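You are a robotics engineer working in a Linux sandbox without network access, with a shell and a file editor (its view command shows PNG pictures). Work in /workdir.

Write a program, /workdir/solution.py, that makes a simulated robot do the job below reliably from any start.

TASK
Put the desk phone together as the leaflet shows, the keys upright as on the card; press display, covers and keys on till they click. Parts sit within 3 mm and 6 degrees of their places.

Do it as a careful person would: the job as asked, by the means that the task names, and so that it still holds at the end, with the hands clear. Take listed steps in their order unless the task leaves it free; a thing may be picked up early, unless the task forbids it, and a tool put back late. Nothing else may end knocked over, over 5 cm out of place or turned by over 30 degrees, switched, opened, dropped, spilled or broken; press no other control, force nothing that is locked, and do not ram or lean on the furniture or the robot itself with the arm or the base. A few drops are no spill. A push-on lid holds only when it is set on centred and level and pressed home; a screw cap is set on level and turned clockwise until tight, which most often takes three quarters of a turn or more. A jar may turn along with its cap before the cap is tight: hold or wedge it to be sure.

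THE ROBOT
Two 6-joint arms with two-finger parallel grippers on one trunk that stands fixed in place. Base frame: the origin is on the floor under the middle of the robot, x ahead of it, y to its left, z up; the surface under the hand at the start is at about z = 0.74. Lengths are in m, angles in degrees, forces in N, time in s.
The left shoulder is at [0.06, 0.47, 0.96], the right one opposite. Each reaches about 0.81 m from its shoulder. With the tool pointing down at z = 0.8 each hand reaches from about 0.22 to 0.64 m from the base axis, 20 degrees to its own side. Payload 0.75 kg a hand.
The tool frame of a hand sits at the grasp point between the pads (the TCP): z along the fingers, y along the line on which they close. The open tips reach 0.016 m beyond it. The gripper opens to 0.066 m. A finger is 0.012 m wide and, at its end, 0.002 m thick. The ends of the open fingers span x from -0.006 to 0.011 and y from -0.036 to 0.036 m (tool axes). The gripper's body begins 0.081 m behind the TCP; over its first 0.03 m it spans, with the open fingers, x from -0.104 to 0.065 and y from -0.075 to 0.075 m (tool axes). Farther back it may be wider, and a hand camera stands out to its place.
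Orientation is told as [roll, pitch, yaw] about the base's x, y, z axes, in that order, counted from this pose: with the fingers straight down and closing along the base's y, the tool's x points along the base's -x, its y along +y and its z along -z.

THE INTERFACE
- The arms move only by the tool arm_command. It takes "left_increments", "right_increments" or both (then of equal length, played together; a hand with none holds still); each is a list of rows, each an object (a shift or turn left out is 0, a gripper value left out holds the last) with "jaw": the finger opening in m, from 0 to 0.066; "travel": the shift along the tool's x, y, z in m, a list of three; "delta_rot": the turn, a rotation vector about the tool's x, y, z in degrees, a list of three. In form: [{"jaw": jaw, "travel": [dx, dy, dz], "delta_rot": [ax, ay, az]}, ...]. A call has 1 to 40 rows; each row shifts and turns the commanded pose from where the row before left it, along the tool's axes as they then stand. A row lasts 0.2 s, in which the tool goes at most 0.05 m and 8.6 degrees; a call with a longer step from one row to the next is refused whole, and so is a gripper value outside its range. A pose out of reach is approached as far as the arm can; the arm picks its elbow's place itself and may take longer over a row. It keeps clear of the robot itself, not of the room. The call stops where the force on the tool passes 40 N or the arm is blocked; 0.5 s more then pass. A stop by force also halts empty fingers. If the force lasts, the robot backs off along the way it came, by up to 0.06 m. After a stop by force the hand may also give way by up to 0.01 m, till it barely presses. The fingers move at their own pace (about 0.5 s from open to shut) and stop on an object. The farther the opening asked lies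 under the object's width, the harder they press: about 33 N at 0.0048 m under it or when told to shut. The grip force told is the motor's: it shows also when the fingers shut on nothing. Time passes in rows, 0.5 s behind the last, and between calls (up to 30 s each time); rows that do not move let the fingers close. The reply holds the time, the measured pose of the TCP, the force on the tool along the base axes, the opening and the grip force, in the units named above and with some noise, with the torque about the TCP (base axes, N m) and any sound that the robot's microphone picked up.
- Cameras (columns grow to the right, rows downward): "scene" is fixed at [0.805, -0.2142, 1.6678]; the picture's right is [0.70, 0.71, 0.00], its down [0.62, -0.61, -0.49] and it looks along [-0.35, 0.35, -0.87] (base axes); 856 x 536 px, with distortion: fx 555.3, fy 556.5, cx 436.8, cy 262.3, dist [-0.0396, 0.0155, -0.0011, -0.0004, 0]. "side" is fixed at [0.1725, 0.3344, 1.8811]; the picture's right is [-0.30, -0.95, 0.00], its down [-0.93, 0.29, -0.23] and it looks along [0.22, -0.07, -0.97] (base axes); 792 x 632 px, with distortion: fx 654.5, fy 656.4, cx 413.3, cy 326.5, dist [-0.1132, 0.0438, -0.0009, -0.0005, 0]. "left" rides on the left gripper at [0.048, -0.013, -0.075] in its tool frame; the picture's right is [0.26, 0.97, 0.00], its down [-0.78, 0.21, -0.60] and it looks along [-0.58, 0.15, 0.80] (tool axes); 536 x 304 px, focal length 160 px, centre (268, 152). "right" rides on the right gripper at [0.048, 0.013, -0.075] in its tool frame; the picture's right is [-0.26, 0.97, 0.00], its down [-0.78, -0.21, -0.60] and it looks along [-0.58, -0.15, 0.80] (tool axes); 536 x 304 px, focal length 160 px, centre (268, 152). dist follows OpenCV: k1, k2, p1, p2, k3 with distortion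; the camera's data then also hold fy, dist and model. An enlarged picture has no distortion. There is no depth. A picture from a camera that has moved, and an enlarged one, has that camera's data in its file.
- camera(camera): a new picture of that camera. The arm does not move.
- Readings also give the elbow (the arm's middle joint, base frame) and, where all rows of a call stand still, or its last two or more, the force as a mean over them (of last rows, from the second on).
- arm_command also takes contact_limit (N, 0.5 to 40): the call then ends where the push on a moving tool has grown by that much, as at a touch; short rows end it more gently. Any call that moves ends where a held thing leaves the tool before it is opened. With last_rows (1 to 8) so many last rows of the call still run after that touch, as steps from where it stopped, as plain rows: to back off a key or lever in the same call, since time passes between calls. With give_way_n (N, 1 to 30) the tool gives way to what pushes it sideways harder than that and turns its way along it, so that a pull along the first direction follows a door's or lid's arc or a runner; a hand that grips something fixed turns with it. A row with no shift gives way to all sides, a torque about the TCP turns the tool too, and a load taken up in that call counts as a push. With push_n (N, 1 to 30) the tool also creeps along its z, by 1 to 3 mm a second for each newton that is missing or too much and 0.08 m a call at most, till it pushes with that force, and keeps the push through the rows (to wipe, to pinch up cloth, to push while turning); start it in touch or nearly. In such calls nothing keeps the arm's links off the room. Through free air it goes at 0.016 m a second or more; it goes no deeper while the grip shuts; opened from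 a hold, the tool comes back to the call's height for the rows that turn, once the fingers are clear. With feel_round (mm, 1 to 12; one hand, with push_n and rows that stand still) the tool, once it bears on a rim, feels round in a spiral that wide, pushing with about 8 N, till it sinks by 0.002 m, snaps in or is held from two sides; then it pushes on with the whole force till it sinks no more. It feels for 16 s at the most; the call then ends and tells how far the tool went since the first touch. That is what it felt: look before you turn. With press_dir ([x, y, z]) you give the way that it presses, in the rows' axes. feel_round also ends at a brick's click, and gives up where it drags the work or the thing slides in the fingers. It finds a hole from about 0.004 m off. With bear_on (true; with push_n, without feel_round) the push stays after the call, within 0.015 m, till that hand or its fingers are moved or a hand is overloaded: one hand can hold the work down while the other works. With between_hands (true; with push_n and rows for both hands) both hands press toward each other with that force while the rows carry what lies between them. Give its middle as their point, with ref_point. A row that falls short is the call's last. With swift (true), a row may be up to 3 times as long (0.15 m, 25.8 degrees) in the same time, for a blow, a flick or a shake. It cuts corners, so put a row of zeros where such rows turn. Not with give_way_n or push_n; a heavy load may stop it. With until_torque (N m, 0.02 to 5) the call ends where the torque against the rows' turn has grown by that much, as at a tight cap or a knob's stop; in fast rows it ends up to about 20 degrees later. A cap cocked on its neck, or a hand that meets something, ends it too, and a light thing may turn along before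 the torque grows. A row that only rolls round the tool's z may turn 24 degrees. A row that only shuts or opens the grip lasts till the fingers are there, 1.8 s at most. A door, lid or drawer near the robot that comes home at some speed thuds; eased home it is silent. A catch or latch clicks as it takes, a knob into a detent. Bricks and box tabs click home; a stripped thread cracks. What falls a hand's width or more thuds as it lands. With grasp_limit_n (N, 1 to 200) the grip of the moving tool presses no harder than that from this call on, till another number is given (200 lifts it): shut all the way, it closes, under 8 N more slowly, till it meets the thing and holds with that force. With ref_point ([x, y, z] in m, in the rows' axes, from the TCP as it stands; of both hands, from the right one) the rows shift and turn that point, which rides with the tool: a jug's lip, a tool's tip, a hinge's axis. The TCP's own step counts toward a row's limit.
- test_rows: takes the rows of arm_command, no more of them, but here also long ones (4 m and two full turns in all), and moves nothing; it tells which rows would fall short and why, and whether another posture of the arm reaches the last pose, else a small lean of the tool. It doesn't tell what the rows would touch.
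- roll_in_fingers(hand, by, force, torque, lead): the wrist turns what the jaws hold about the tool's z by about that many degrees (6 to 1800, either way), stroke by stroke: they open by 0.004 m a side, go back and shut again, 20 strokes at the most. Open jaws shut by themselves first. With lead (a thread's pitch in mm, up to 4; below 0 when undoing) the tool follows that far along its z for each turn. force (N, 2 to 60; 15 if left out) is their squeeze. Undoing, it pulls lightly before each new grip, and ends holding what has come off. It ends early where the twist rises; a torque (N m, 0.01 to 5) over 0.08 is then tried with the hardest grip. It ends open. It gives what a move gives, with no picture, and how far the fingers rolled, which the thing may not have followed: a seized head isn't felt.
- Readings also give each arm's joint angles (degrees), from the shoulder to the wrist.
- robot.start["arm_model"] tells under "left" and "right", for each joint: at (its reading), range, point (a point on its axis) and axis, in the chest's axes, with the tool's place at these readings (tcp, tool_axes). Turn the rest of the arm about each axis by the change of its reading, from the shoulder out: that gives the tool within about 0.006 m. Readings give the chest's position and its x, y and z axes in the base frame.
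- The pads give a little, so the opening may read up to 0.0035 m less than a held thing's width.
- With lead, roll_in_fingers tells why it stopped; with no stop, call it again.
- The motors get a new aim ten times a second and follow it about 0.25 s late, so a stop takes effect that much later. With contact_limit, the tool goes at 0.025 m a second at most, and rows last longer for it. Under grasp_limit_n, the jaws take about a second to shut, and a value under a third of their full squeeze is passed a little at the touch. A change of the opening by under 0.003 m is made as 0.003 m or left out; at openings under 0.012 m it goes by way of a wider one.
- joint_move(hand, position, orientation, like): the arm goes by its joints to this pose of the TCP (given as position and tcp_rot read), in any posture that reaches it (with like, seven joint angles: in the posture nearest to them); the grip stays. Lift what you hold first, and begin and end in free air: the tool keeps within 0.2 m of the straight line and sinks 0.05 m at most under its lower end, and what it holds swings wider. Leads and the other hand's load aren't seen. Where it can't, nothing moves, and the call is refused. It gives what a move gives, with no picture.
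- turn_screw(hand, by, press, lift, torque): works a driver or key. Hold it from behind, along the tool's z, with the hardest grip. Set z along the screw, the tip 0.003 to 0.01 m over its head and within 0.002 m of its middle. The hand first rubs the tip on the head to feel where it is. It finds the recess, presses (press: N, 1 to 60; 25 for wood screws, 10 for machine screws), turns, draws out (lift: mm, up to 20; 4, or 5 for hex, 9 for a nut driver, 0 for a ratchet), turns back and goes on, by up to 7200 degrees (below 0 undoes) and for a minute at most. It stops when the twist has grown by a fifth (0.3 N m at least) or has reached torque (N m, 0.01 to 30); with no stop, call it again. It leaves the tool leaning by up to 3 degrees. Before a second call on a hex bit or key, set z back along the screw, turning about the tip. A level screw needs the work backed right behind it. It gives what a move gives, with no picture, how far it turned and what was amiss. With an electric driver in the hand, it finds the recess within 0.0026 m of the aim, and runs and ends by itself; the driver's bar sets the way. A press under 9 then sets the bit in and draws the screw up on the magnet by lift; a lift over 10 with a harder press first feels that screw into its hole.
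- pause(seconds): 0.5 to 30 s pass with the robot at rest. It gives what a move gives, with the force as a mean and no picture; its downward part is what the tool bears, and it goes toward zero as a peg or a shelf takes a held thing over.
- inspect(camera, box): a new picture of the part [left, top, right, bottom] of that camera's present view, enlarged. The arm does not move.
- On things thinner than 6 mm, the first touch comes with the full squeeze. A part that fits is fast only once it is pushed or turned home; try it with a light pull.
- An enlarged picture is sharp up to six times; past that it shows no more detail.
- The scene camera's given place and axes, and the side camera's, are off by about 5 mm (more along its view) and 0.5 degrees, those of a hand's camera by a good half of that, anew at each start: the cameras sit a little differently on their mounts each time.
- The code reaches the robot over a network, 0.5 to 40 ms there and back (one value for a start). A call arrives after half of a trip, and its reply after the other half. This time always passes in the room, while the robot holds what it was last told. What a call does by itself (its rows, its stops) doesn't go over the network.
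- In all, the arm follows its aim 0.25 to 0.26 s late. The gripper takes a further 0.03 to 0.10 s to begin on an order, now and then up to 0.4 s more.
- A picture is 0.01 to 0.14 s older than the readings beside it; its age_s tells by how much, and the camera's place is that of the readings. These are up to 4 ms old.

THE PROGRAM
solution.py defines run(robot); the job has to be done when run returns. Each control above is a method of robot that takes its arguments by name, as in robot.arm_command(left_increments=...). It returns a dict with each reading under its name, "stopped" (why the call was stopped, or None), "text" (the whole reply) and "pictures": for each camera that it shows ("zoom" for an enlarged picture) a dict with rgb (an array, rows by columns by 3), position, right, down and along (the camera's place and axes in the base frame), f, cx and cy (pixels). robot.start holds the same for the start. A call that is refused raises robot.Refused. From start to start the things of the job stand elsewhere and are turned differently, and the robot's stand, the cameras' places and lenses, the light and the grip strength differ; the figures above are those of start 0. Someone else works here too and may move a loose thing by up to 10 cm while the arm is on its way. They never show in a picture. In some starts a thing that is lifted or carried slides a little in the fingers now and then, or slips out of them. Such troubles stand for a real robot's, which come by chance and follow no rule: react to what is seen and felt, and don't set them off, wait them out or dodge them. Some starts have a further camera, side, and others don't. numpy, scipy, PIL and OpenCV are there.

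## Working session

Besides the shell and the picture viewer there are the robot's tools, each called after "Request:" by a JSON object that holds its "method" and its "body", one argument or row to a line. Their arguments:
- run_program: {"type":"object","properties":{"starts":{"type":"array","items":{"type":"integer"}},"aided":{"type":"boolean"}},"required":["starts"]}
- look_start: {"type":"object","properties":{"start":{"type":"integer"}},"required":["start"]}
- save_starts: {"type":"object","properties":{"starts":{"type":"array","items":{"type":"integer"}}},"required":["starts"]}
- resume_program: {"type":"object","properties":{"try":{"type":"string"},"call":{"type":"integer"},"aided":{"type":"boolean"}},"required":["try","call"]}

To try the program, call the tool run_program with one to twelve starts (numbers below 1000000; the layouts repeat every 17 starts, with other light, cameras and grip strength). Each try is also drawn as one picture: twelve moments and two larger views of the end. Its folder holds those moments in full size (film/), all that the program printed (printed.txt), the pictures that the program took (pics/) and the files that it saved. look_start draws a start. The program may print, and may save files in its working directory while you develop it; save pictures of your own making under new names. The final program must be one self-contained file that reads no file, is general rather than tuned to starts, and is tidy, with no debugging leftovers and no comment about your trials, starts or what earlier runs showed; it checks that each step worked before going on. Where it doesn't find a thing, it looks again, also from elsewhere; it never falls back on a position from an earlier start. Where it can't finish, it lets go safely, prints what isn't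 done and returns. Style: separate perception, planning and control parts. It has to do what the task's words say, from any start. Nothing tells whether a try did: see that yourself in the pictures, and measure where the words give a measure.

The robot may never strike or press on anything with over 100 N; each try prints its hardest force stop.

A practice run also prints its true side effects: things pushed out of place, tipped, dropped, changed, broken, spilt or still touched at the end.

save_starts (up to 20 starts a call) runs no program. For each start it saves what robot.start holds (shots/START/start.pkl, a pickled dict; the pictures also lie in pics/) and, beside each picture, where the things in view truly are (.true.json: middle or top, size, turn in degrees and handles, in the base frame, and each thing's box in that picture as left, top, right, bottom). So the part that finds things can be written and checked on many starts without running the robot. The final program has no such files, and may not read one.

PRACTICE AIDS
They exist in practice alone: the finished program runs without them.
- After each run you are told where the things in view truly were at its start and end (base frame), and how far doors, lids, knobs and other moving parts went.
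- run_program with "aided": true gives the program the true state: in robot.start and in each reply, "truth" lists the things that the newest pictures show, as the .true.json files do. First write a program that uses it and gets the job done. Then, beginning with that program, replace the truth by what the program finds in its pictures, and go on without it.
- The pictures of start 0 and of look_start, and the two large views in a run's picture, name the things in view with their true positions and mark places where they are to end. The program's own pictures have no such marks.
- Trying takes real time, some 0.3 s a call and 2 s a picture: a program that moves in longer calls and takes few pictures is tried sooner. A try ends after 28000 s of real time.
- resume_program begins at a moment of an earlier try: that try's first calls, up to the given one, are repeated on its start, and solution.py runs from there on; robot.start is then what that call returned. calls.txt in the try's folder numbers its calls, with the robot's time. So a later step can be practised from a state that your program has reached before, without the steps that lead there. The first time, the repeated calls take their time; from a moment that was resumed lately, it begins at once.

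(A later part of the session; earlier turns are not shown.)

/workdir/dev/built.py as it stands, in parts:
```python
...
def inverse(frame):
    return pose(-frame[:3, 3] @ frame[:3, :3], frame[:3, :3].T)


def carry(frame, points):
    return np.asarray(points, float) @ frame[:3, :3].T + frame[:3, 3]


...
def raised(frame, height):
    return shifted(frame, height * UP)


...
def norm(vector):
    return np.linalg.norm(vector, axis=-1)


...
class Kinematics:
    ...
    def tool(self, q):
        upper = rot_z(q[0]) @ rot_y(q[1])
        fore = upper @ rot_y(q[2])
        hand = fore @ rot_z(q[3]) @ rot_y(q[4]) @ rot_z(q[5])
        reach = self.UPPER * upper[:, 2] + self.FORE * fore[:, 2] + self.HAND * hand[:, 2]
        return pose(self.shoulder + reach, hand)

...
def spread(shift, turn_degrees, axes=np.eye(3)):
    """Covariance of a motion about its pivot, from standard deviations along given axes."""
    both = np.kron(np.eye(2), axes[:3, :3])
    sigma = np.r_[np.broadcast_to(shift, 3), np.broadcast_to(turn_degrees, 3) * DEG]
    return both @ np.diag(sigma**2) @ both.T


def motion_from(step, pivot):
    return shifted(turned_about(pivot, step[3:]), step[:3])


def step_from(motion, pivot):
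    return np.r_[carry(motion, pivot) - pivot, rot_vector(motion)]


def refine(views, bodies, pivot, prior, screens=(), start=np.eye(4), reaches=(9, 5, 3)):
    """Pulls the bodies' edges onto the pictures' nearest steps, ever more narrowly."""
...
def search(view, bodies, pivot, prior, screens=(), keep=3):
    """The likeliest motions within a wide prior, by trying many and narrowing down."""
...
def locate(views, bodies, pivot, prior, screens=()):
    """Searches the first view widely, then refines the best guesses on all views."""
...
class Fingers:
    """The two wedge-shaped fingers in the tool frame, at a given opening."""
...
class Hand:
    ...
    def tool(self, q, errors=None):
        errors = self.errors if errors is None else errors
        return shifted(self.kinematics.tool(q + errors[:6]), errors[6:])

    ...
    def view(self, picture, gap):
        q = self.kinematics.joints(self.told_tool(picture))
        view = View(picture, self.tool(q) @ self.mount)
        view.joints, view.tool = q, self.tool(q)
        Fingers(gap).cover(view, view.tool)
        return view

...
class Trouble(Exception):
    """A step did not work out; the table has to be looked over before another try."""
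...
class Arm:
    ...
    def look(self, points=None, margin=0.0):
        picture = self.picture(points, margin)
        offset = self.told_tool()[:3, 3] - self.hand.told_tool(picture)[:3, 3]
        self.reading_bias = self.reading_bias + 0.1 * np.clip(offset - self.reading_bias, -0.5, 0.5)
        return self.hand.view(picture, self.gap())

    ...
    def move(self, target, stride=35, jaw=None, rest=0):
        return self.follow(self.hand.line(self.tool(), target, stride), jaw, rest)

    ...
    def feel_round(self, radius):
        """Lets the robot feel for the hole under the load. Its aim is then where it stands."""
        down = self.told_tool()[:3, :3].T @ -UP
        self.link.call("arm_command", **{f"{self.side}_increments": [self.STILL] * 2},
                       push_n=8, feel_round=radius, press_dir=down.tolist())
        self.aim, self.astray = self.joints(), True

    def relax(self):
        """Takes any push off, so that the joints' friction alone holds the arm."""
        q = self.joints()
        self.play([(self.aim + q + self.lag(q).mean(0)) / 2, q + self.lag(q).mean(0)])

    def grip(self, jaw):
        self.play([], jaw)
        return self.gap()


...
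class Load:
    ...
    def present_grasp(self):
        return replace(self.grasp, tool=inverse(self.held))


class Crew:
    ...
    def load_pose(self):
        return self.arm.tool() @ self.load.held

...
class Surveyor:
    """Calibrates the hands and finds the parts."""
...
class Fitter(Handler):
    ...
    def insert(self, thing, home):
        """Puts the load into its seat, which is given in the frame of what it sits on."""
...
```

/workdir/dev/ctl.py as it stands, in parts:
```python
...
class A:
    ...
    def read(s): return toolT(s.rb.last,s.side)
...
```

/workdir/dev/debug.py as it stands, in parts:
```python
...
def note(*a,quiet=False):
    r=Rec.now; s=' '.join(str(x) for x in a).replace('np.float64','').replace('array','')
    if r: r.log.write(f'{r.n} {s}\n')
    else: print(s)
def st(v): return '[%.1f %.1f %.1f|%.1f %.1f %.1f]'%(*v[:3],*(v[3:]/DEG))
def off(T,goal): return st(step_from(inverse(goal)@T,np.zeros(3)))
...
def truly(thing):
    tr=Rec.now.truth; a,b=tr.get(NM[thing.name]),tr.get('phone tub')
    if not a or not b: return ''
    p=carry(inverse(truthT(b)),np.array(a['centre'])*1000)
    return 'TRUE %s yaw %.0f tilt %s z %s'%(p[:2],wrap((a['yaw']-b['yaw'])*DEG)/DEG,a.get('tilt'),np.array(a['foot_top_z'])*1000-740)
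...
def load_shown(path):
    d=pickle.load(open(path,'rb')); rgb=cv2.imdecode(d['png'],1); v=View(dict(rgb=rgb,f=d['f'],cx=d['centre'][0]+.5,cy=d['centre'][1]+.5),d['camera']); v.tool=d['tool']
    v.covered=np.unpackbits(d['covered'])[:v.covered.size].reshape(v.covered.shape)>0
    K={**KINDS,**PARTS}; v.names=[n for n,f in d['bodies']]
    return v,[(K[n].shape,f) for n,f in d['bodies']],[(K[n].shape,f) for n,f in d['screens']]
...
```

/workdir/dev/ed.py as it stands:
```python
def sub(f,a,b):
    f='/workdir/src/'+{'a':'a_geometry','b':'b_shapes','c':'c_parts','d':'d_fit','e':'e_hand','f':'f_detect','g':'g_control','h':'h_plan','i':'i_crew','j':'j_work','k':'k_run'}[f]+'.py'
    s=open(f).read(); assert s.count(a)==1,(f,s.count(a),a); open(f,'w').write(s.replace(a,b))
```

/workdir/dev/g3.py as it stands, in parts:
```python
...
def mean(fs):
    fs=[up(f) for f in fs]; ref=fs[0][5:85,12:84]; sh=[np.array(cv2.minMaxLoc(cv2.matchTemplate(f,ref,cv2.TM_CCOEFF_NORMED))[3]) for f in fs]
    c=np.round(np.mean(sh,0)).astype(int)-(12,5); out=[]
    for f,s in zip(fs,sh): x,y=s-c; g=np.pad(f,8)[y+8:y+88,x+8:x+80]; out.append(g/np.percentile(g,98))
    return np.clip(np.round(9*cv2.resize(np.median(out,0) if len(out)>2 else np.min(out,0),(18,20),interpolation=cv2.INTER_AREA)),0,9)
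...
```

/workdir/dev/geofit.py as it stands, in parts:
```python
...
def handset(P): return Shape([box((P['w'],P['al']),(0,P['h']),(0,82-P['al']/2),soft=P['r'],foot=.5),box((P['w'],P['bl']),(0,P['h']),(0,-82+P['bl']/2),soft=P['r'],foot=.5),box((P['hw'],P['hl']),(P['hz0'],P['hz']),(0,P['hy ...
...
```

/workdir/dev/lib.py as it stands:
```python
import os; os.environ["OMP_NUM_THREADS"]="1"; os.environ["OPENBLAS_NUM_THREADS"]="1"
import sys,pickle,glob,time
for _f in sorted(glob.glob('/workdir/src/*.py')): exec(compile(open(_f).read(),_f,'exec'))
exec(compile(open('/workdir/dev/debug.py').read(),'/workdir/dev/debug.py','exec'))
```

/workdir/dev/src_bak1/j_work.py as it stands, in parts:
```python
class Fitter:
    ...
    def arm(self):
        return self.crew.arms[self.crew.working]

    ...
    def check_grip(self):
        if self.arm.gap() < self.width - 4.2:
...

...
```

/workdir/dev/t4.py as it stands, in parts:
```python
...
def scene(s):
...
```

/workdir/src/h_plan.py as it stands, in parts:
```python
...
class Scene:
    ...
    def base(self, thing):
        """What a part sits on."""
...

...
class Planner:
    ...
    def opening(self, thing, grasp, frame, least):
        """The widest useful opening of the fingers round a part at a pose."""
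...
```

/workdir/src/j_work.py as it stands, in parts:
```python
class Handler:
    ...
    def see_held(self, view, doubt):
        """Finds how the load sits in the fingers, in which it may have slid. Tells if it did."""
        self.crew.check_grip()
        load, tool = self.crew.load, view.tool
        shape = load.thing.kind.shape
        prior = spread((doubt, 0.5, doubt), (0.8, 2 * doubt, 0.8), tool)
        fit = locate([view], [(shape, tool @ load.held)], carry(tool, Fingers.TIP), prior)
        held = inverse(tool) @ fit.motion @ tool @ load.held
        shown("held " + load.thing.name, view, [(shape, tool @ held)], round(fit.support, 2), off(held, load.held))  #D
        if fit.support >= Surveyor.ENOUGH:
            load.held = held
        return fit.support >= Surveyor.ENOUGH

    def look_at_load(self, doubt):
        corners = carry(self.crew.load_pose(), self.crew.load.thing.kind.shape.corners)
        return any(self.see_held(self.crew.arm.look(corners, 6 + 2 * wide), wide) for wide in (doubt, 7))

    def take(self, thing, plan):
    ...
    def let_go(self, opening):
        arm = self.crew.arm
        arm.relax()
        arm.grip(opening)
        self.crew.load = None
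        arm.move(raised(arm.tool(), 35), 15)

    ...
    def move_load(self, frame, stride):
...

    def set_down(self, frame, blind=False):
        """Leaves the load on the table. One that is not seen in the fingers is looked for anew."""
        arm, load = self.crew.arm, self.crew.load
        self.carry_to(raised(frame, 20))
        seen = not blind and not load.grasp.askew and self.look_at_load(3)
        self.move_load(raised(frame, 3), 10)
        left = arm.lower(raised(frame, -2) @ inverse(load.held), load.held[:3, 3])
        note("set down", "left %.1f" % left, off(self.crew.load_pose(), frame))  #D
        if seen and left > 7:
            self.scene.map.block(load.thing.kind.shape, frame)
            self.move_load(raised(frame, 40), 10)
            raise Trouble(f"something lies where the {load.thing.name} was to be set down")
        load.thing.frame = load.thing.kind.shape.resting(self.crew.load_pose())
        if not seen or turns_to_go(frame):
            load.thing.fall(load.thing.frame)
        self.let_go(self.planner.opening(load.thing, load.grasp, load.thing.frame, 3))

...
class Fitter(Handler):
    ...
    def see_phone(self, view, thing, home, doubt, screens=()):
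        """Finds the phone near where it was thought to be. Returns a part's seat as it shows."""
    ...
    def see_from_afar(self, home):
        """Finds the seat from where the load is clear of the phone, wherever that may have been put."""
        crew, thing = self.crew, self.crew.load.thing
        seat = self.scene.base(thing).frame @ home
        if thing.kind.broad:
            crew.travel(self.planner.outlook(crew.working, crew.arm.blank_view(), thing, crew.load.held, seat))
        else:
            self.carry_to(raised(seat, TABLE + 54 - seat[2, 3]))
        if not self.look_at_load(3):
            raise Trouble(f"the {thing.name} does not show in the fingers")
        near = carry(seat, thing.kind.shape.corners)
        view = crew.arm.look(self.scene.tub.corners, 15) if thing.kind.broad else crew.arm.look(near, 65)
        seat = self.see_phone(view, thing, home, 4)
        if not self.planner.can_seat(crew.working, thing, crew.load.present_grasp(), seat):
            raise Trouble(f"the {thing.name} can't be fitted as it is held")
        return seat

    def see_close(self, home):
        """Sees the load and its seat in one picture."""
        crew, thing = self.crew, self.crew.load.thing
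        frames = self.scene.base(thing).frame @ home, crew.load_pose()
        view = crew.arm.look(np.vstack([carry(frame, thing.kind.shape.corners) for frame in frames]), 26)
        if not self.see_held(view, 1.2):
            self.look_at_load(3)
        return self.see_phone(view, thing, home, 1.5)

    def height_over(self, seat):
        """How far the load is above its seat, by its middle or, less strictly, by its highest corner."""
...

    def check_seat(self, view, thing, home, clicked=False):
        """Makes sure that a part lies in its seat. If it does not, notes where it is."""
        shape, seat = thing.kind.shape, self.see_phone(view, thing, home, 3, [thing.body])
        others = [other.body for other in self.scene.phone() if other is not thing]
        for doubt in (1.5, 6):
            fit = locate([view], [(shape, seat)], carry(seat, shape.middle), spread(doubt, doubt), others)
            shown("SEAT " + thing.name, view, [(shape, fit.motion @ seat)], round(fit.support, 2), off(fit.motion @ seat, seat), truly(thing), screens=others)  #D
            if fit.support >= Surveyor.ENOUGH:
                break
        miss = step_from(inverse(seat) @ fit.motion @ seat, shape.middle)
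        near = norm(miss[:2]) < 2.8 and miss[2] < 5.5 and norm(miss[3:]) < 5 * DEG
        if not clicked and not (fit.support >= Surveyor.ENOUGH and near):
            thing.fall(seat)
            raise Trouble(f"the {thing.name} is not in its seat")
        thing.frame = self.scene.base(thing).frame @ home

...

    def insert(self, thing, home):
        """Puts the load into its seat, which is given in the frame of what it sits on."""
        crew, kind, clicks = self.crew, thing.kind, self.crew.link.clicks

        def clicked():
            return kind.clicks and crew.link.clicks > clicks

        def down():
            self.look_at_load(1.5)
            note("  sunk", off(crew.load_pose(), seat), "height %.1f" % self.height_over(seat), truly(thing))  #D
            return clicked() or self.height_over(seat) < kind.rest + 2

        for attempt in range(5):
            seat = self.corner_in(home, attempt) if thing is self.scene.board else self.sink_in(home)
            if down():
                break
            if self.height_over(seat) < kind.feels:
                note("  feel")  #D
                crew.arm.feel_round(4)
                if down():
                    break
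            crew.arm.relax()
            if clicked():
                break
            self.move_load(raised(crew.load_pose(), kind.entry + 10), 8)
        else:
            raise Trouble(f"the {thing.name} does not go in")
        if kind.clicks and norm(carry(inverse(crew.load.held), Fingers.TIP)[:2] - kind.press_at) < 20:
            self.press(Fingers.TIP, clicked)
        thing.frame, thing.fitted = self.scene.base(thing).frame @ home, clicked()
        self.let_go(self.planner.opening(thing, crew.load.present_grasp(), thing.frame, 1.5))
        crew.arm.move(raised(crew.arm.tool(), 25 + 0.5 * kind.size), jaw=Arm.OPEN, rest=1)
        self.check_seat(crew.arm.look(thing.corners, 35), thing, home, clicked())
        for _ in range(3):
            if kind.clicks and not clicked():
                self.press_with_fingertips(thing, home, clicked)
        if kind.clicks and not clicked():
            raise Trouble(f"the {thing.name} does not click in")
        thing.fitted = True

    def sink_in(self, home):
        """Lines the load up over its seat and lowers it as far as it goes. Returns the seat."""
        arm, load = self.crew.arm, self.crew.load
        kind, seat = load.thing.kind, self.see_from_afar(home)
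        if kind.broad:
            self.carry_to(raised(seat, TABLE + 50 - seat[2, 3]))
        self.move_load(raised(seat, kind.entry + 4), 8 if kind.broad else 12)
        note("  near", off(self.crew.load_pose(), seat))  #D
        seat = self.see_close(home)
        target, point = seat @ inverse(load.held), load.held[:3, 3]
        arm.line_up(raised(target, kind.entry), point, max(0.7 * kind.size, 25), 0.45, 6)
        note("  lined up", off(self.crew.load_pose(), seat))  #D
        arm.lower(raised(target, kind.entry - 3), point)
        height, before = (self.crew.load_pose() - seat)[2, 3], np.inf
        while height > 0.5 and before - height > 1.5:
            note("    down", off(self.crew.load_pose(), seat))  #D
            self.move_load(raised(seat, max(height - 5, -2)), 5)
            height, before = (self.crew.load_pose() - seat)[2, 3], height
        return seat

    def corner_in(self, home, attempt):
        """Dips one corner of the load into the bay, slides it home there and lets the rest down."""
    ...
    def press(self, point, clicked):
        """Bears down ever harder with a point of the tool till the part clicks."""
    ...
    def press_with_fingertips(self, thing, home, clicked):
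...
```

View /workdir/view/t.jpg

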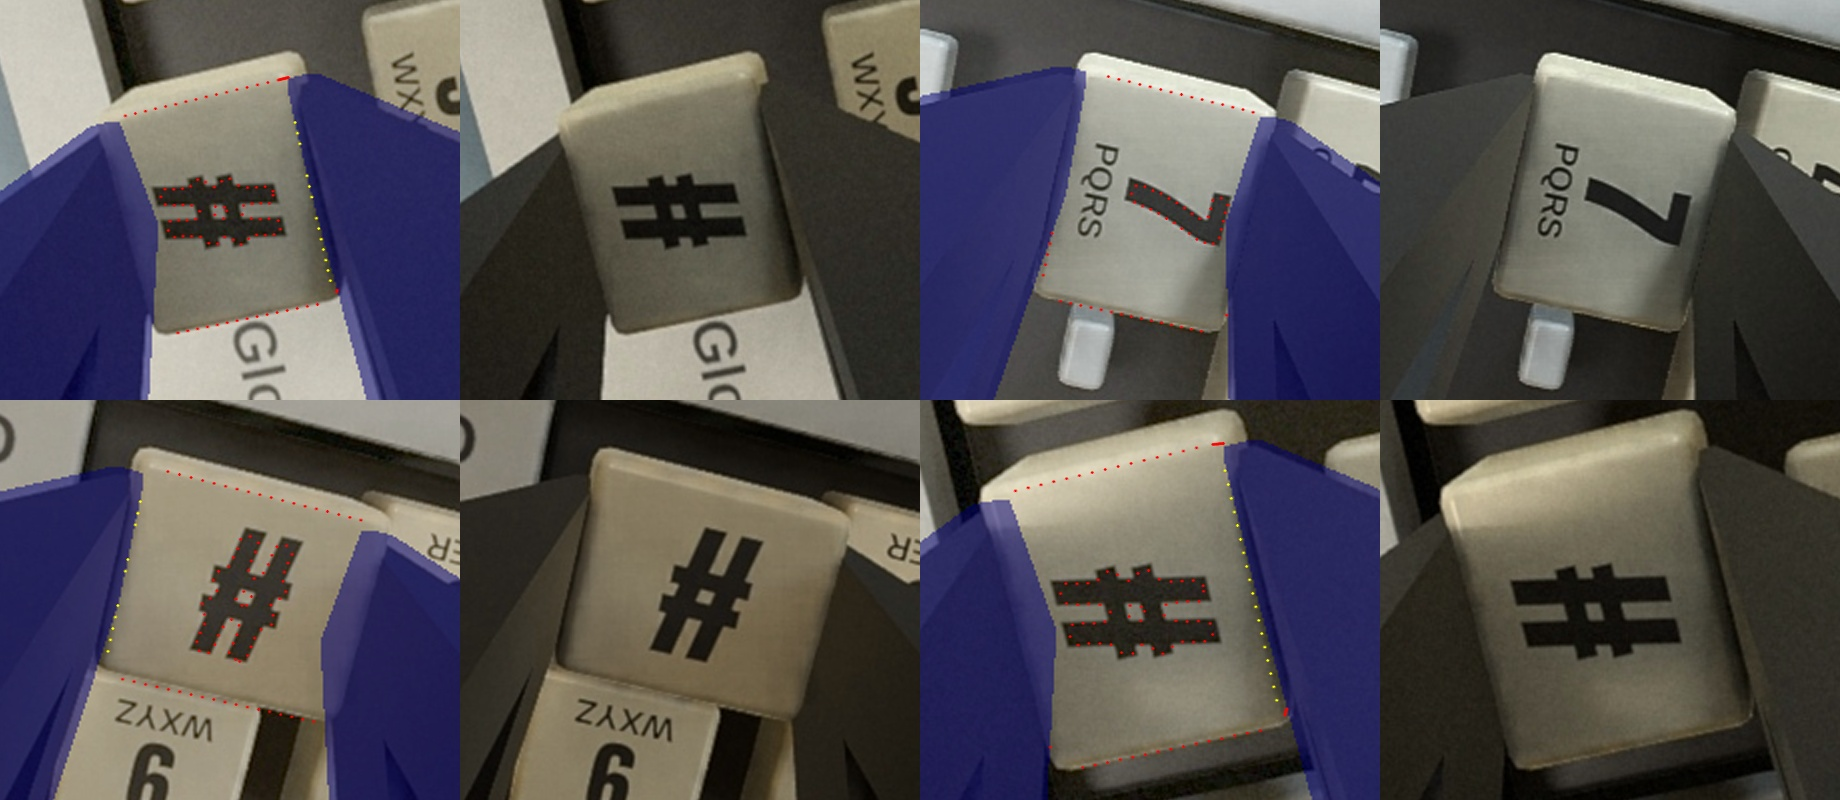

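```bash
cd /workdir; cat > dev/t11.py <<'E'
import sys; sys.path.insert(0,'/workdir/dev')
from lib import *
import re
def cases(pat,kind='key'):
    for log in sorted(glob.glob(f'runs/{pat}/log.txt')):
        fresh=False
        for l in open(log):
            if ' grip ' in l: fresh=True
            m=re.match(r'(\d+) held (.*?) ([\d.]+) \[(.*)\|(.*)\]',l)
            if m and fresh:
                fresh=False
                if not m.group(2).startswith(kind): continue
                d=np.r_[np.float64(m.group(4).split()),np.float64(m.group(5).split())*DEG]
                v,b,s=load_shown(os.path.dirname(log)+'/dbg/%04d_held.pkl'%int(m.group(1)))
                yield log[5:16]+':'+m.group(1),v,b[0][0],b[0][1]@inverse(motion_from(d,np.zeros(3))),d
if __name__=='__main__':
  for name,v,shape,f0,d in cases('02[05]_start*'):
    if norm(d[:3])<3 and norm(d[3:])<4*DEG: continue
    pivot=carry(v.tool,Fingers.TIP); prior=spread((3,.5,3),(.8,6,.8),v.tool); B=[(shape,f0)]
    starts=[np.eye(4),*search(v,B,pivot,prior)]; print(name,st(d),'lean %.0f'%(np.arccos(-(f0[:3,2]@v.tool[:3,2]))/DEG))
    for s0 in starts:
        f=refine([v],B,pivot,prior,(),s0,(6,3)); s=step_from(f.motion,pivot)
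        print('     %.2f n %.0f maha %.1f'%(f.support,f.samples,s@np.linalg.inv(prior)@s),off(f.motion@f0,f0))
E
python3 dev/t11.py 2>&1 | awk 'NR<=75'
```

```text
020_start24:758 [-0.2 0.8 4.6|-1.6 0.0 -0.3] lean 0
     0.73 n 79 maha 1.5 [0.1 -0.0 1.3|0.1 0.6 0.5]
     0.77 n 78 maha 2.9 [-0.2 0.8 4.6|-1.6 0.0 -0.3]
     0.73 n 78 maha 1.5 [0.1 -0.0 1.3|0.1 0.6 0.5]
     0.73 n 79 maha 1.4 [0.1 -0.0 1.4|0.1 0.6 0.5]
020_start27:740 [-1.2 0.1 0.4|0.0 4.2 -0.0] lean 20
     0.59 n 85 maha 0.6 [-1.2 0.1 0.3|0.1 4.1 -0.2]
     0.79 n 56 maha 0.7 [-1.2 0.1 0.4|-0.0 4.4 -0.0]
     0.77 n 56 maha 0.9 [-1.4 0.1 0.5|-0.0 5.0 0.0]
020_start27:863 [0.1 0.3 3.7|-1.8 -0.3 0.3] lean 36
     0.31 n 82 maha 1.3 [0.0 0.1 -0.5|-5.6 -0.2 0.3]
     0.73 n 75 maha 3.9 [0.3 0.7 4.5|5.9 -0.3 -0.1]
     0.74 n 75 maha 1.9 [0.1 0.3 3.7|-1.8 -0.3 0.3]
     0.73 n 75 maha 3.9 [0.3 0.7 4.5|5.9 -0.3 -0.0]
020_start28:385 [0.1 3.1 0.2|-1.7 1.0 -0.8] lean 10
     0.36 n 86 maha 0.9 [0.2 -2.0 1.6|-2.5 0.1 -0.1]
     0.80 n 74 maha 4.1 [0.1 3.1 0.2|-1.7 1.0 -0.8]
     0.80 n 74 maha 4.0 [0.1 3.1 0.2|-1.7 1.0 -0.8]
020_start28:441 [-3.3 -0.1 1.9|-0.1 1.8 -0.1] lean 36
     0.75 n 72 maha 1.5 [-3.3 -0.1 1.9|-0.2 1.8 -0.0]
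     0.76 n 72 maha 1.5 [-3.3 -0.1 1.9|-0.2 1.8 -0.0]
     0.76 n 72 maha 1.5 [-3.3 -0.1 1.9|-0.2 1.8 0.0]
020_start28:506 [-1.7 0.1 3.0|-0.2 2.0 0.1] lean 10
     0.80 n 76 maha 1.4 [-1.7 0.1 3.0|-0.2 2.0 0.1]
     0.81 n 76 maha 1.5 [-1.7 0.1 3.0|-0.2 2.0 0.1]
020_start28:717 [0.7 3.3 -6.1|7.4 0.2 0.1] lean 20
     0.73 n 81 maha 0.2 [-0.0 -0.2 0.7|-1.6 0.2 0.0]
     0.75 n 73 maha 0.6 [-0.0 -0.7 1.5|-3.4 -0.1 0.1]
     0.57 n 108 maha 3.1 [0.2 -1.5 -1.9|-8.5 0.2 -0.5]
020_start29:702 [-0.6 -0.0 -0.5|-0.0 4.3 -0.2] lean 28
     0.82 n 63 maha 0.6 [-0.6 0.0 -0.5|-0.0 4.4 -0.2]
     0.85 n 63 maha 1.2 [1.3 -0.3 2.0|0.1 -2.7 -0.0]
     0.85 n 63 maha 0.6 [-0.6 -0.0 -0.5|-0.0 4.3 -0.2]
020_start30:428 [0.5 -0.2 3.0|-1.8 0.0 -0.3] lean 0
     0.59 n 78 maha 0.2 [0.1 0.9 0.5|1.1 0.0 -0.2]
     0.72 n 75 maha 2.0 [0.5 -0.2 2.9|-1.8 0.0 -0.2]
     0.72 n 76 maha 2.0 [0.5 -0.1 2.8|-1.8 0.0 -0.2]
020_start30:682 [1.9 0.0 0.9|-0.0 -4.6 -0.1] lean 28
     0.84 n 77 maha 0.9 [1.9 0.0 0.8|-0.0 -4.6 -0.1]
     0.83 n 78 maha 0.9 [1.9 0.0 0.8|-0.0 -4.6 -0.1]
     0.84 n 77 maha 0.9 [1.9 0.0 0.9|-0.0 -4.6 -0.1]
     0.83 n 78 maha 0.7 [0.6 -0.2 2.2|0.0 0.1 -0.1]
020_start33:416 [0.3 -0.9 0.2|-5.6 0.0 -0.2] lean 28
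     0.82 n 68 maha 1.2 [0.3 -0.8 0.0|-5.3 0.1 -0.2]
     0.83 n 68 maha 1.3 [0.3 -0.9 0.1|-5.6 0.1 -0.2]
025_start39:875 [-0.7 3.5 -2.6|10.2 -0.1 0.1] lean 20
     0.76 n 71 maha 0.7 [-0.3 -0.4 1.5|-1.9 0.1 -0.1]
     0.68 n 85 maha 4.6 [-0.8 1.9 -3.6|3.2 -0.1 -0.2]
     0.75 n 92 maha 1.7 [0.0 -1.0 3.3|-3.0 -0.0 0.3]
025_start42:280 [0.3 0.9 -6.5|-0.6 -1.6 -0.0] lean 10
     0.60 n 190 maha 5.1 [-0.3 1.0 -2.6|0.3 1.4 0.1]
     0.84 n 194 maha 7.0 [0.3 0.9 -6.5|-0.6 -1.6 -0.0]
     0.83 n 194 maha 7.0 [0.3 0.9 -6.5|-0.6 -1.6 -0.0]
025_start42:720 [0.6 -0.3 0.9|0.1 -4.5 0.1] lean 20
     0.78 n 54 maha 1.6 [0.9 -0.3 1.2|0.1 -5.6 0.0]
     0.77 n 54 maha 1.5 [0.9 -0.3 1.1|0.1 -5.5 0.0]
025_start44:294 [0.1 -0.6 -5.9|-0.5 -1.4 -0.1] lean 20
     0.58 n 201 maha 3.9 [-0.5 -1.1 -2.2|0.7 1.1 0.2]
     0.78 n 188 maha 5.5 [0.1 -0.6 -5.9|-0.5 -1.4 -0.1]
     0.77 n 192 maha 5.5 [0.1 -0.6 -5.9|-0.5 -1.4 -0.1]
     0.78 n 187 maha 5.5 [0.1 -0.6 -5.9|-0.5 -1.4 -0.1]
025_start44:571 [2.2 -0.6 -3.6|0.3 -2.4 -0.2] lean 19
     0.70 n 86 maha 0.3 [0.6 -0.2 -0.5|0.1 1.3 -0.0]
     0.70 n 89 maha 0.6 [0.6 -0.3 -0.8|0.0 1.6 -0.0]
     0.78 n 67 maha 3.6 [2.1 -0.6 -3.5|0.3 -2.2 -0.2]
     0.69 n 93 maha 0.8 [0.6 -0.4 -0.9|0.0 1.6 -0.2]
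025_start44:824 [2.8 -1.0 -6.2|0.2 -5.6 -0.1] lean 20
     0.75 n 94 maha 1.1 [-0.1 -0.4 -1.6|-0.0 2.1 -0.1]
     0.75 n 94 maha 1.1 [-0.2 -0.4 -1.6|-0.0 2.2 -0.2]
     0.74 n 88 maha 10.1 [2.7 -1.0 -6.1|0.2 -5.3 -0.1]
025_start44:884 [1.2 0.0 -0.7|-0.7 4.4 0.6] lean 0
     0.44 n 97 maha 3.3 [1.6 -0.0 0.5|-0.4 -9.5 0.6]
     0.73 n 95 maha 2.5 [1.2 -0.0 -0.7|-0.7 4.2 0.6]
025_start48:418 [0.4 1.4 -3.0|-2.9 -0.2 0.0] lean 20
     0.66 n 57 maha 0.8 [-0.1 -0.1 1.9|-2.8 -0.0 0.1]
```

```bash
cd /workdir; cat > dev/t12.py <<'E'
from t11 import *
os.chdir('/workdir'); R=[]
for name,v,shape,f0,d in cases('025_start*',''):
    pivot=carry(v.tool,Fingers.TIP); B=[(shape,f0)]
    a,b=(locate([v],B,pivot,spread((k,.5,k),(.8,2*k,.8),v.tool)) for k in (1.0,4))
    s=[step_from(inverse(f0)@f.motion@f0,shape.middle) for f in (a,b)]; R.append((a.support,b.support,*s[0],*s[1],shape.high[0]))
    if b.support>a.support+.05 or a.support<.62: print(name,v.names[0],'%.2f'%a.support,st(s[0]),'%.2f'%b.support,st(s[1]))
R=np.array(R); K=R[R[:,-1]<10]; print(len(K),'snug sd',K[:,2:5].std(0),K[:,5:8].std(0)/DEG,K[:,4].mean(),'loose',K[:,8:11].std(0),K[:,11:14].std(0)/DEG,K[:,10].mean())
E
cd dev; python3 t12.py; cd ..; python3 - <<'E'
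import re,glob,collections,numpy as np
D=collections.defaultdict(list)
for f in sorted(glob.glob('runs/025_start*/log.txt')+glob.glob('runs/020_start*/log.txt')):
    last=None
    for l in open(f):
        m=re.match(r'\d+ PLAN (.*?) (left|right) ',l)
        if m: cur=m.group(1).split()[0]; last=None
        m=re.match(r'(\d+)\s+sunk \[(.*)\|(.*)\] height ([-\d.]+)',l)
        if m: last=(np.hypot(*np.float64(m.group(2).split())[:2]),float(m.group(4)),f[5:16]+':'+m.group(1))
        if last and ('== checkpoint' in l or 'TROUBLE' in l): D[cur,'TROUBLE' not in l].append(last); last=None
for k,v in sorted(D.items()):
    a=np.array([x[:2] for x in v]); print(k,len(v),'lateral',np.percentile(a[:,0],[50,90,97,100]).round(1),'height',np.percentile(a[:,1],[0,50,90,100]).round(1), [(round(float(x[0]),1),x[1],x[2]) for x in v] if not k[1] else '')
E
```

```text
025_start42:280 keypad cover 0.67 [-0.1 1.0 -4.8|0.1 -0.9 0.1] 0.84 [0.1 1.0 -6.5|-0.6 -1.6 -0.0]
025_start44:824 key # 0.73 [0.0 -0.3 -0.9|0.1 1.6 -0.1] 0.80 [1.2 -0.8 -4.0|0.3 -2.5 -0.3]
025_start48:418 key 4 0.67 [0.1 1.3 0.1|-1.2 -0.0 0.1] 0.81 [0.4 1.8 -3.1|-2.9 -0.2 0.0]
025_start48:598 key 7 0.64 [2.1 -0.1 -1.3|-0.3 3.7 -0.3] 0.82 [0.8 -0.0 -1.2|-0.0 14.8 -0.4]
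159 snug sd [0.4 0.4 0.6] [0.7 0.9 0.3] 0.19977897824622926 loose [0.6 0.5 1.5] [1.3 2.5 0.3] 0.0860711128774782
('board', True) 20 lateral [2.5 3.8 4.2 4.7] height [-0.3  0.8  1.3  1.8] 
('cradle', False) 1 lateral [3.9 3.9 3.9 3.9] height [2.6 2.6 2.6 2.6] [(3.9, 2.6, '025_start39:267')]
('cradle', True) 20 lateral [1.  3.6 5.7 8. ] height [0.6 1.4 2.1 3.3] 
('display', True) 20 lateral [1.3 2.7 3.1 3.2] height [0.6 1.  1.5 2.4] 
('handset', True) 18 lateral [1.6 2.3 3.  3.4] height [-0.1  1.1  1.3  2. ] 
('key', False) 6 lateral [ 5.2  9.5 10.  10.3] height [ 1.4  2.4  6.8 10. ] [(8.8, 10.0, '020_start27:484'), (7.7, 2.2, '020_start27:626'), (2.7, 3.7, '025_start39:887'), (2.2, 1.5, '025_start44:837'), (10.3, 1.4, '025_start46:607'), (0.7, 2.6, '025_start48:552')]
('key', True) 215 lateral [ 1.1  3.   5.1 14.6] height [-1.7  1.   2.1  6.2] 
('keypad', True) 18 lateral [0.9 3.7 5.2 6.4] height [0.4 1.2 3.1 3.4] 
('plunger', False) 1 lateral [3. 3. 3. 3.] height [3.1 3.1 3.1 3.1] [(3.0, 3.1, '020_start26:262')]
('plunger', True) 20 lateral [1.4 2.7 5.6 7.3] height [-0.7  0.6  1.3  1.4] 
('speaker', True) 20 lateral [0.6 1.5 5.  8.9] height [-0.5 -0.   0.8  1.3] 
```

```bash
cd /workdir/dev; python3 - <<'E'
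from ed import sub
sub('j','''        """Finds how the load sits in the fingers, in which it may have slid. Tells if it did."""
        self.crew.check_grip()
        load, tool = self.crew.load, view.tool
        shape = load.thing.kind.shape
        prior = spread((doubt, 0.5, doubt), (0.8, 2 * doubt, 0.8), tool)
        fit = locate([view], [(shape, tool @ load.held)], carry(tool, Fingers.TIP), prior)
''','''        """Finds how the load sits in the fingers; a long slide has to show clearly. Tells if it was found."""
        self.crew.check_grip()
        load, tool = self.crew.load, view.tool
        shape = load.thing.kind.shape
        snug, slid = (locate([view], [(shape, tool @ load.held)], carry(tool, Fingers.TIP),
                             spread((slide, 0.5, slide), (0.8, 2 * slide, 0.8), tool)) for slide in (1, doubt))
        fit = slid if slid.support > snug.support + 0.1 or snug.support < Surveyor.ENOUGH else snug
''')
sub('j','''    def look_at_load(self, doubt):
        corners = carry(self.crew.load_pose(), self.crew.load.thing.kind.shape.corners)
        return any(self.see_held(self.crew.arm.look(corners, 6 + 2 * wide), wide) for wide in (doubt, 7))
''','''    def look_at_load(self):
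        corners = carry(self.crew.load_pose(), self.crew.load.thing.kind.shape.corners)
        return any(self.see_held(self.crew.arm.look(corners, 4 + 2 * doubt), doubt) for doubt in (4, 8))
''')
sub('j','not load.grasp.askew and self.look_at_load(3)','not load.grasp.askew and self.look_at_load()')
sub('j','if not self.look_at_load(3):','if not self.look_at_load():')
sub('j','''        if not self.see_held(view, 1.2):
            self.look_at_load(3)
        return self.see_phone(view, thing, home, 1.5)''','''        if not self.see_held(view, 3):
            self.look_at_load()
        return self.see_phone(view, thing, home, doubt)''')
sub('j','def see_close(self, home):','def see_close(self, home, doubt):')
sub('j','seat = self.see_close(home)','seat = self.see_close(home, 1.5)')
s=open('../src/j_work.py').read()
a=s.index('    def insert(self'); b=s.index('    def sink_in(')
s=s[:a]+'''    def insert(self, thing, home):
        """Puts the load into its seat, which is given in the frame of what it sits on."""
        crew, kind, clicks = self.crew, thing.kind, self.crew.link.clicks

        def clicked():
            return kind.clicks and crew.link.clicks > clicks

        self.bring_home(home, clicked)
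        thing.frame, thing.fitted = self.scene.base(thing).frame @ home, clicked()
        self.let_go(self.planner.opening(thing, crew.load.present_grasp(), thing.frame, 1.5))
        crew.arm.move(raised(crew.arm.tool(), 25 + 0.5 * kind.size), jaw=Arm.OPEN, rest=1)
        self.check_seat(crew.arm.look(thing.corners, 35), thing, home, clicked())
        for _ in range(3):
            if kind.clicks and not clicked():
                self.press_with_fingertips(thing, home, clicked)
        if kind.clicks and not clicked():
            raise Trouble(f"the {thing.name} does not click in")
        thing.fitted = True

    def bring_home(self, home, clicked):
        """Gets the load down into its seat and presses it, if it is held near where that is done."""
        crew, load = self.crew, self.crew.load
        kind, presses = load.thing.kind, 0
        for attempt in range(5):
            seat = self.corner_in(home, attempt) if load.thing is self.scene.board else self.sink_in(home)
            down = clicked() or self.is_down(seat, home)
            if not down and self.height_over(seat) < kind.feels:
                note("  feel")  #D
                crew.arm.feel_round(4)
                down = clicked() or self.is_down(seat, home)
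            if down and kind.clicks and norm(carry(inverse(load.held), Fingers.TIP)[:2] - kind.press_at) < 20:
                self.press(Fingers.TIP, clicked)
                presses += 1
            if not (down and (clicked() or presses != 1)):
                crew.arm.relax()
            if clicked() or (down and presses != 1):
                return
            self.move_load(raised(crew.load_pose(), kind.entry + 10), 8)
        raise Trouble(f"the {load.thing.name} does not go in")

'''+s[b:]
s=s.replace('''            if not (down and (clicked() or presses != 1)):
                crew.arm.relax()
            if clicked() or (down and presses != 1):
                return
''','''            crew.arm.relax()
            if clicked() or (down and presses != 1):
                return
''')
s=s.replace('''    def check_seat(self''','''    def is_down(self, seat, home):
        """Whether the load has sunk into its seat, which it may have dragged along."""
        kind = self.crew.load.thing.kind

        def aside(seat):
            return not kind.broad and norm((self.crew.load_pose() - seat)[:2, 3]) > 4.5

        self.look_at_load()
        note("  sunk", off(self.crew.load_pose(), seat), "height %.1f" % self.height_over(seat), truly(self.crew.load.thing))  #D
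        return self.height_over(seat) < kind.rest + 2 and not (aside(seat) and aside(self.see_close(home, 5)))

    def check_seat(self''')
s=s.replace('''        arm = self.crew.arm
        arm.relax()
        arm.grip(opening)''','''        arm = self.crew.arm
        arm.relax()
        arm.grip(opening)''')
open('../src/j_work.py','w').write(s)
E
grep -n "relax()" ../src/*.py
```

```text
../src/j_work.py:99:        arm.relax()
../src/j_work.py:283:            crew.arm.relax()
../src/j_work.py:352:        arm.relax()
```

```bash
cd /workdir; g(){ awk -v a="PLAN $2 " -v b="checkpoint $2" 'index($0,a){p=1} p{print} index($0,b){exit}' runs/$1/log.txt | grep -E "sunk|snap|push|SEAT|fingertips|feel|stopped" | cut -c1-165; }; g 025_start46 "keypad cover"; g 025_start46 "key *"; echo; g 024_start38 "keypad cover"; echo;  g 025_start45 "keypad cover"; python3 - <<'E'
import pickle
d=pickle.load(open('/workdir/runs/025_start46/ck/handset.ck','rb'))['truth']
for k in ('keypad cover','star keycap','one keycap','phone display','cradle cover'): print(d[k])
E
grep -c "heard: snap" runs/025_start*/log.txt | tr '\n' ' '; grep -h heard runs/025_start*/log.txt | cut -d'!' -f2 | sort | uniq -c
```

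```text
310   sunk [-0.1 -0.5 0.4|-0.0 0.0 -0.1] height 0.4 TRUE [29. -1.] yaw 0 tilt 0 z [20. 33.]
315 SEAT keypad cover 0.86 [-0.1 0.1 1.4|-0.0 -0.5 0.1] TRUE [29. -0.] yaw 0 tilt 0 z [20. 33.]
321   fingertips left [-0.3 0.1 0.7|-0.0 -0.1 0.2]
325   ! heard: snap
325   pushes 4 [ 8.8 -2.4 21.1] True
744   sunk [-1.9 -2.0 2.5|-0.8 0.1 -0.1] height 2.5 TRUE [-10.2 -66.8] yaw -180 tilt 1 z [25. 41.]
750   ! heard: snap
750   pushes 6 [10.6 -5.4 28.4] True
755 SEAT key * 0.84 [0.1 0.1 2.4|-0.0 -0.1 0.5] TRUE [ -8. -66.] yaw -179 tilt 0 z [25. 40.]

531   sunk [1.2 -0.5 4.5|-0.1 -0.4 -0.1] height 4.5 TRUE [31.  -1.6] yaw -1 tilt 0 z [23. 37.]
531   feel
533   sunk [1.5 -2.4 0.7|0.1 0.9 0.9] height 0.7 TRUE [30.1  0.4] yaw 0 tilt 1 z [19. 34.]
538 SEAT keypad cover 0.78 [-0.4 0.1 0.6|0.5 0.1 0.1] TRUE [29.  -0.5] yaw 0 tilt 0 z [20. 33.]
547   fingertips left [-0.6 0.7 0.3|0.2 0.0 0.0]
551   ! heard: snap
551   pushes 4 [ 8.8 -3.5 18.7] True

294   sunk [0.8 1.8 4.5|0.1 -0.1 0.1] height 4.5 TRUE [30.2  1.9] yaw 0 tilt 0 z [23. 37.]
294   feel
296   sunk [1.6 6.2 1.0|-0.1 0.2 0.7] height 1.0 TRUE [30.1  0.4] yaw 0 tilt 0 z [19. 34.]
301 SEAT keypad cover 0.86 [0.1 -0.2 1.0|0.1 -0.6 -0.1] TRUE [29.1 -0.5] yaw 0 tilt 0 z [20. 33.]
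311   fingertips left [2.1 0.9 0.1|0.0 0.6 -0.1]
316   ! heard: snap
316   pushes 5 [ 13.1 -11.2  23. ] True
{'name': 'keypad cover', 'centre': [0.542, 0.288, 0.767], 'size': [0.152, 0.18, 0.013], 'yaw': 91.0, 'tilt': 0, 'foot_top_z': [0.76, 0.773]}
{'name': 'star keycap', 'centre': [0.609, 0.25, 0.773], 'size': [0.019, 0.016, 0.015], 'yaw': -89.0, 'tilt': 0, 'foot_top_z': [0.765, 0.78]}
{'name': 'one keycap', 'centre': [0.54, 0.249, 0.772], 'size': [0.019, 0.016, 0.015], 'yaw': 90.0, 'tilt': 0, 'foot_top_z': [0.764, 0.779]}
{'name': 'phone display', 'centre': [0.487, 0.287, 0.761], 'size': [0.096, 0.036, 0.02], 'yaw': 91.0, 'tilt': 0, 'foot_top_z': [0.751, 0.771]}
{'name': 'cradle cover', 'centre': [0.544, 0.183, 0.768], 'size': [0.058, 0.18, 0.018], 'yaw': 91.0, 'tilt': 0, 'foot_top_z': [0.759, 0.777]}
runs/025_start39/log.txt:15 runs/025_start40/log.txt:15 runs/025_start41/log.txt:15 runs/025_start42/log.txt:15 runs/025_start43/log.txt:15 runs/025_start44/log.txt:15 runs/025_start45/log.txt:15 runs/025_start46/log.txt:15 runs/025_start47/log.txt:15 runs/025_start48/log.txt:15       2  heard: pop
    150  heard: snap
```

```bash
cd /workdir; grep -H "heard: pop" runs/0*/log.txt | cut -c6-; for f in $(grep -l "heard: pop" runs/025*/log.txt); do grep -B7 -A8 "heard: pop" $f | grep -vE "group|play|read" | cut -c1-170; echo; done; grep -h heard runs/0*/log.txt | cut -d'!' -f2 | sort | uniq -c
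```

```text
019_start17/log.txt:732   ! heard: pop
020_start27/log.txt:880   ! heard: pop
020_start34/log.txt:736   ! heard: pop
024_start38/log.txt:1064   ! heard: pop
025_start46/log.txt:751   ! heard: pop
025_start46/log.txt:752   ! heard: pop
741   lined up [0.2 -0.0 6.8|-0.3 0.1 -0.3]
742     down [0.2 1.0 3.3|-0.1 0.1 -0.2]
744 held key * 0.82 [-0.0 -0.0 -0.2|-0.2 -0.1 -0.0]
744   sunk [-1.9 -2.0 2.5|-0.8 0.1 -0.1] height 2.5 TRUE [-10.2 -66.8] yaw -180 tilt 1 z [25. 41.]
750   ! heard: snap
750   pushes 6 [10.6 -5.4 28.4] True
751   ! heard: pop
752   ! heard: pop
755 phone 0.73 792 [2.9 -1.0 2.9|-0.6 -0.6 -0.4]
755 SEAT key * 0.84 [0.1 0.1 2.4|-0.0 -0.1 0.5] TRUE [ -8. -66.] yaw -179 tilt 0 z [25. 40.]
755 == checkpoint key * t=1005
755 PLAN key 0 left home cost 9.2 w16 lean 10 at [386.  -4.] yaw 147
757 lying key 0 0.82 [-2.9 1.0 2.3|0.1 0.2 -0.9]

      6  heard: pop
    476  heard: snap
```

```bash
cd /workdir; ls; wc -l src/*.py; python3 dev/build.py; ls runs | tail -30
```

```text
dev
pics
runs
shots
solution.py
src
start0
view
   168 src/a_geometry.py
   195 src/b_shapes.py
   193 src/c_parts.py
   306 src/d_fit.py
   153 src/e_hand.py
   102 src/f_detect.py
   209 src/g_control.py
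   432 src/h_plan.py
   307 src/i_crew.py
   354 src/j_work.py
   104 src/k_run.py
  2523 total
undefined set()
unused defs []
unused in edges_from {'eye'}
unused in hides {'eye'}
lines 2488 longest 131
019_start23
019_start24
019_start25
020_start24
020_start26
020_start27
020_start28
020_start29
020_start30
020_start31
020_start32
020_start33
020_start34
021_start26
022_start26
023_start24
024_start35
024_start36
024_start37
024_start38
025_start39
025_start40
025_start41
025_start42
025_start43
025_start44
025_start45
025_start46
025_start47
025_start48
```

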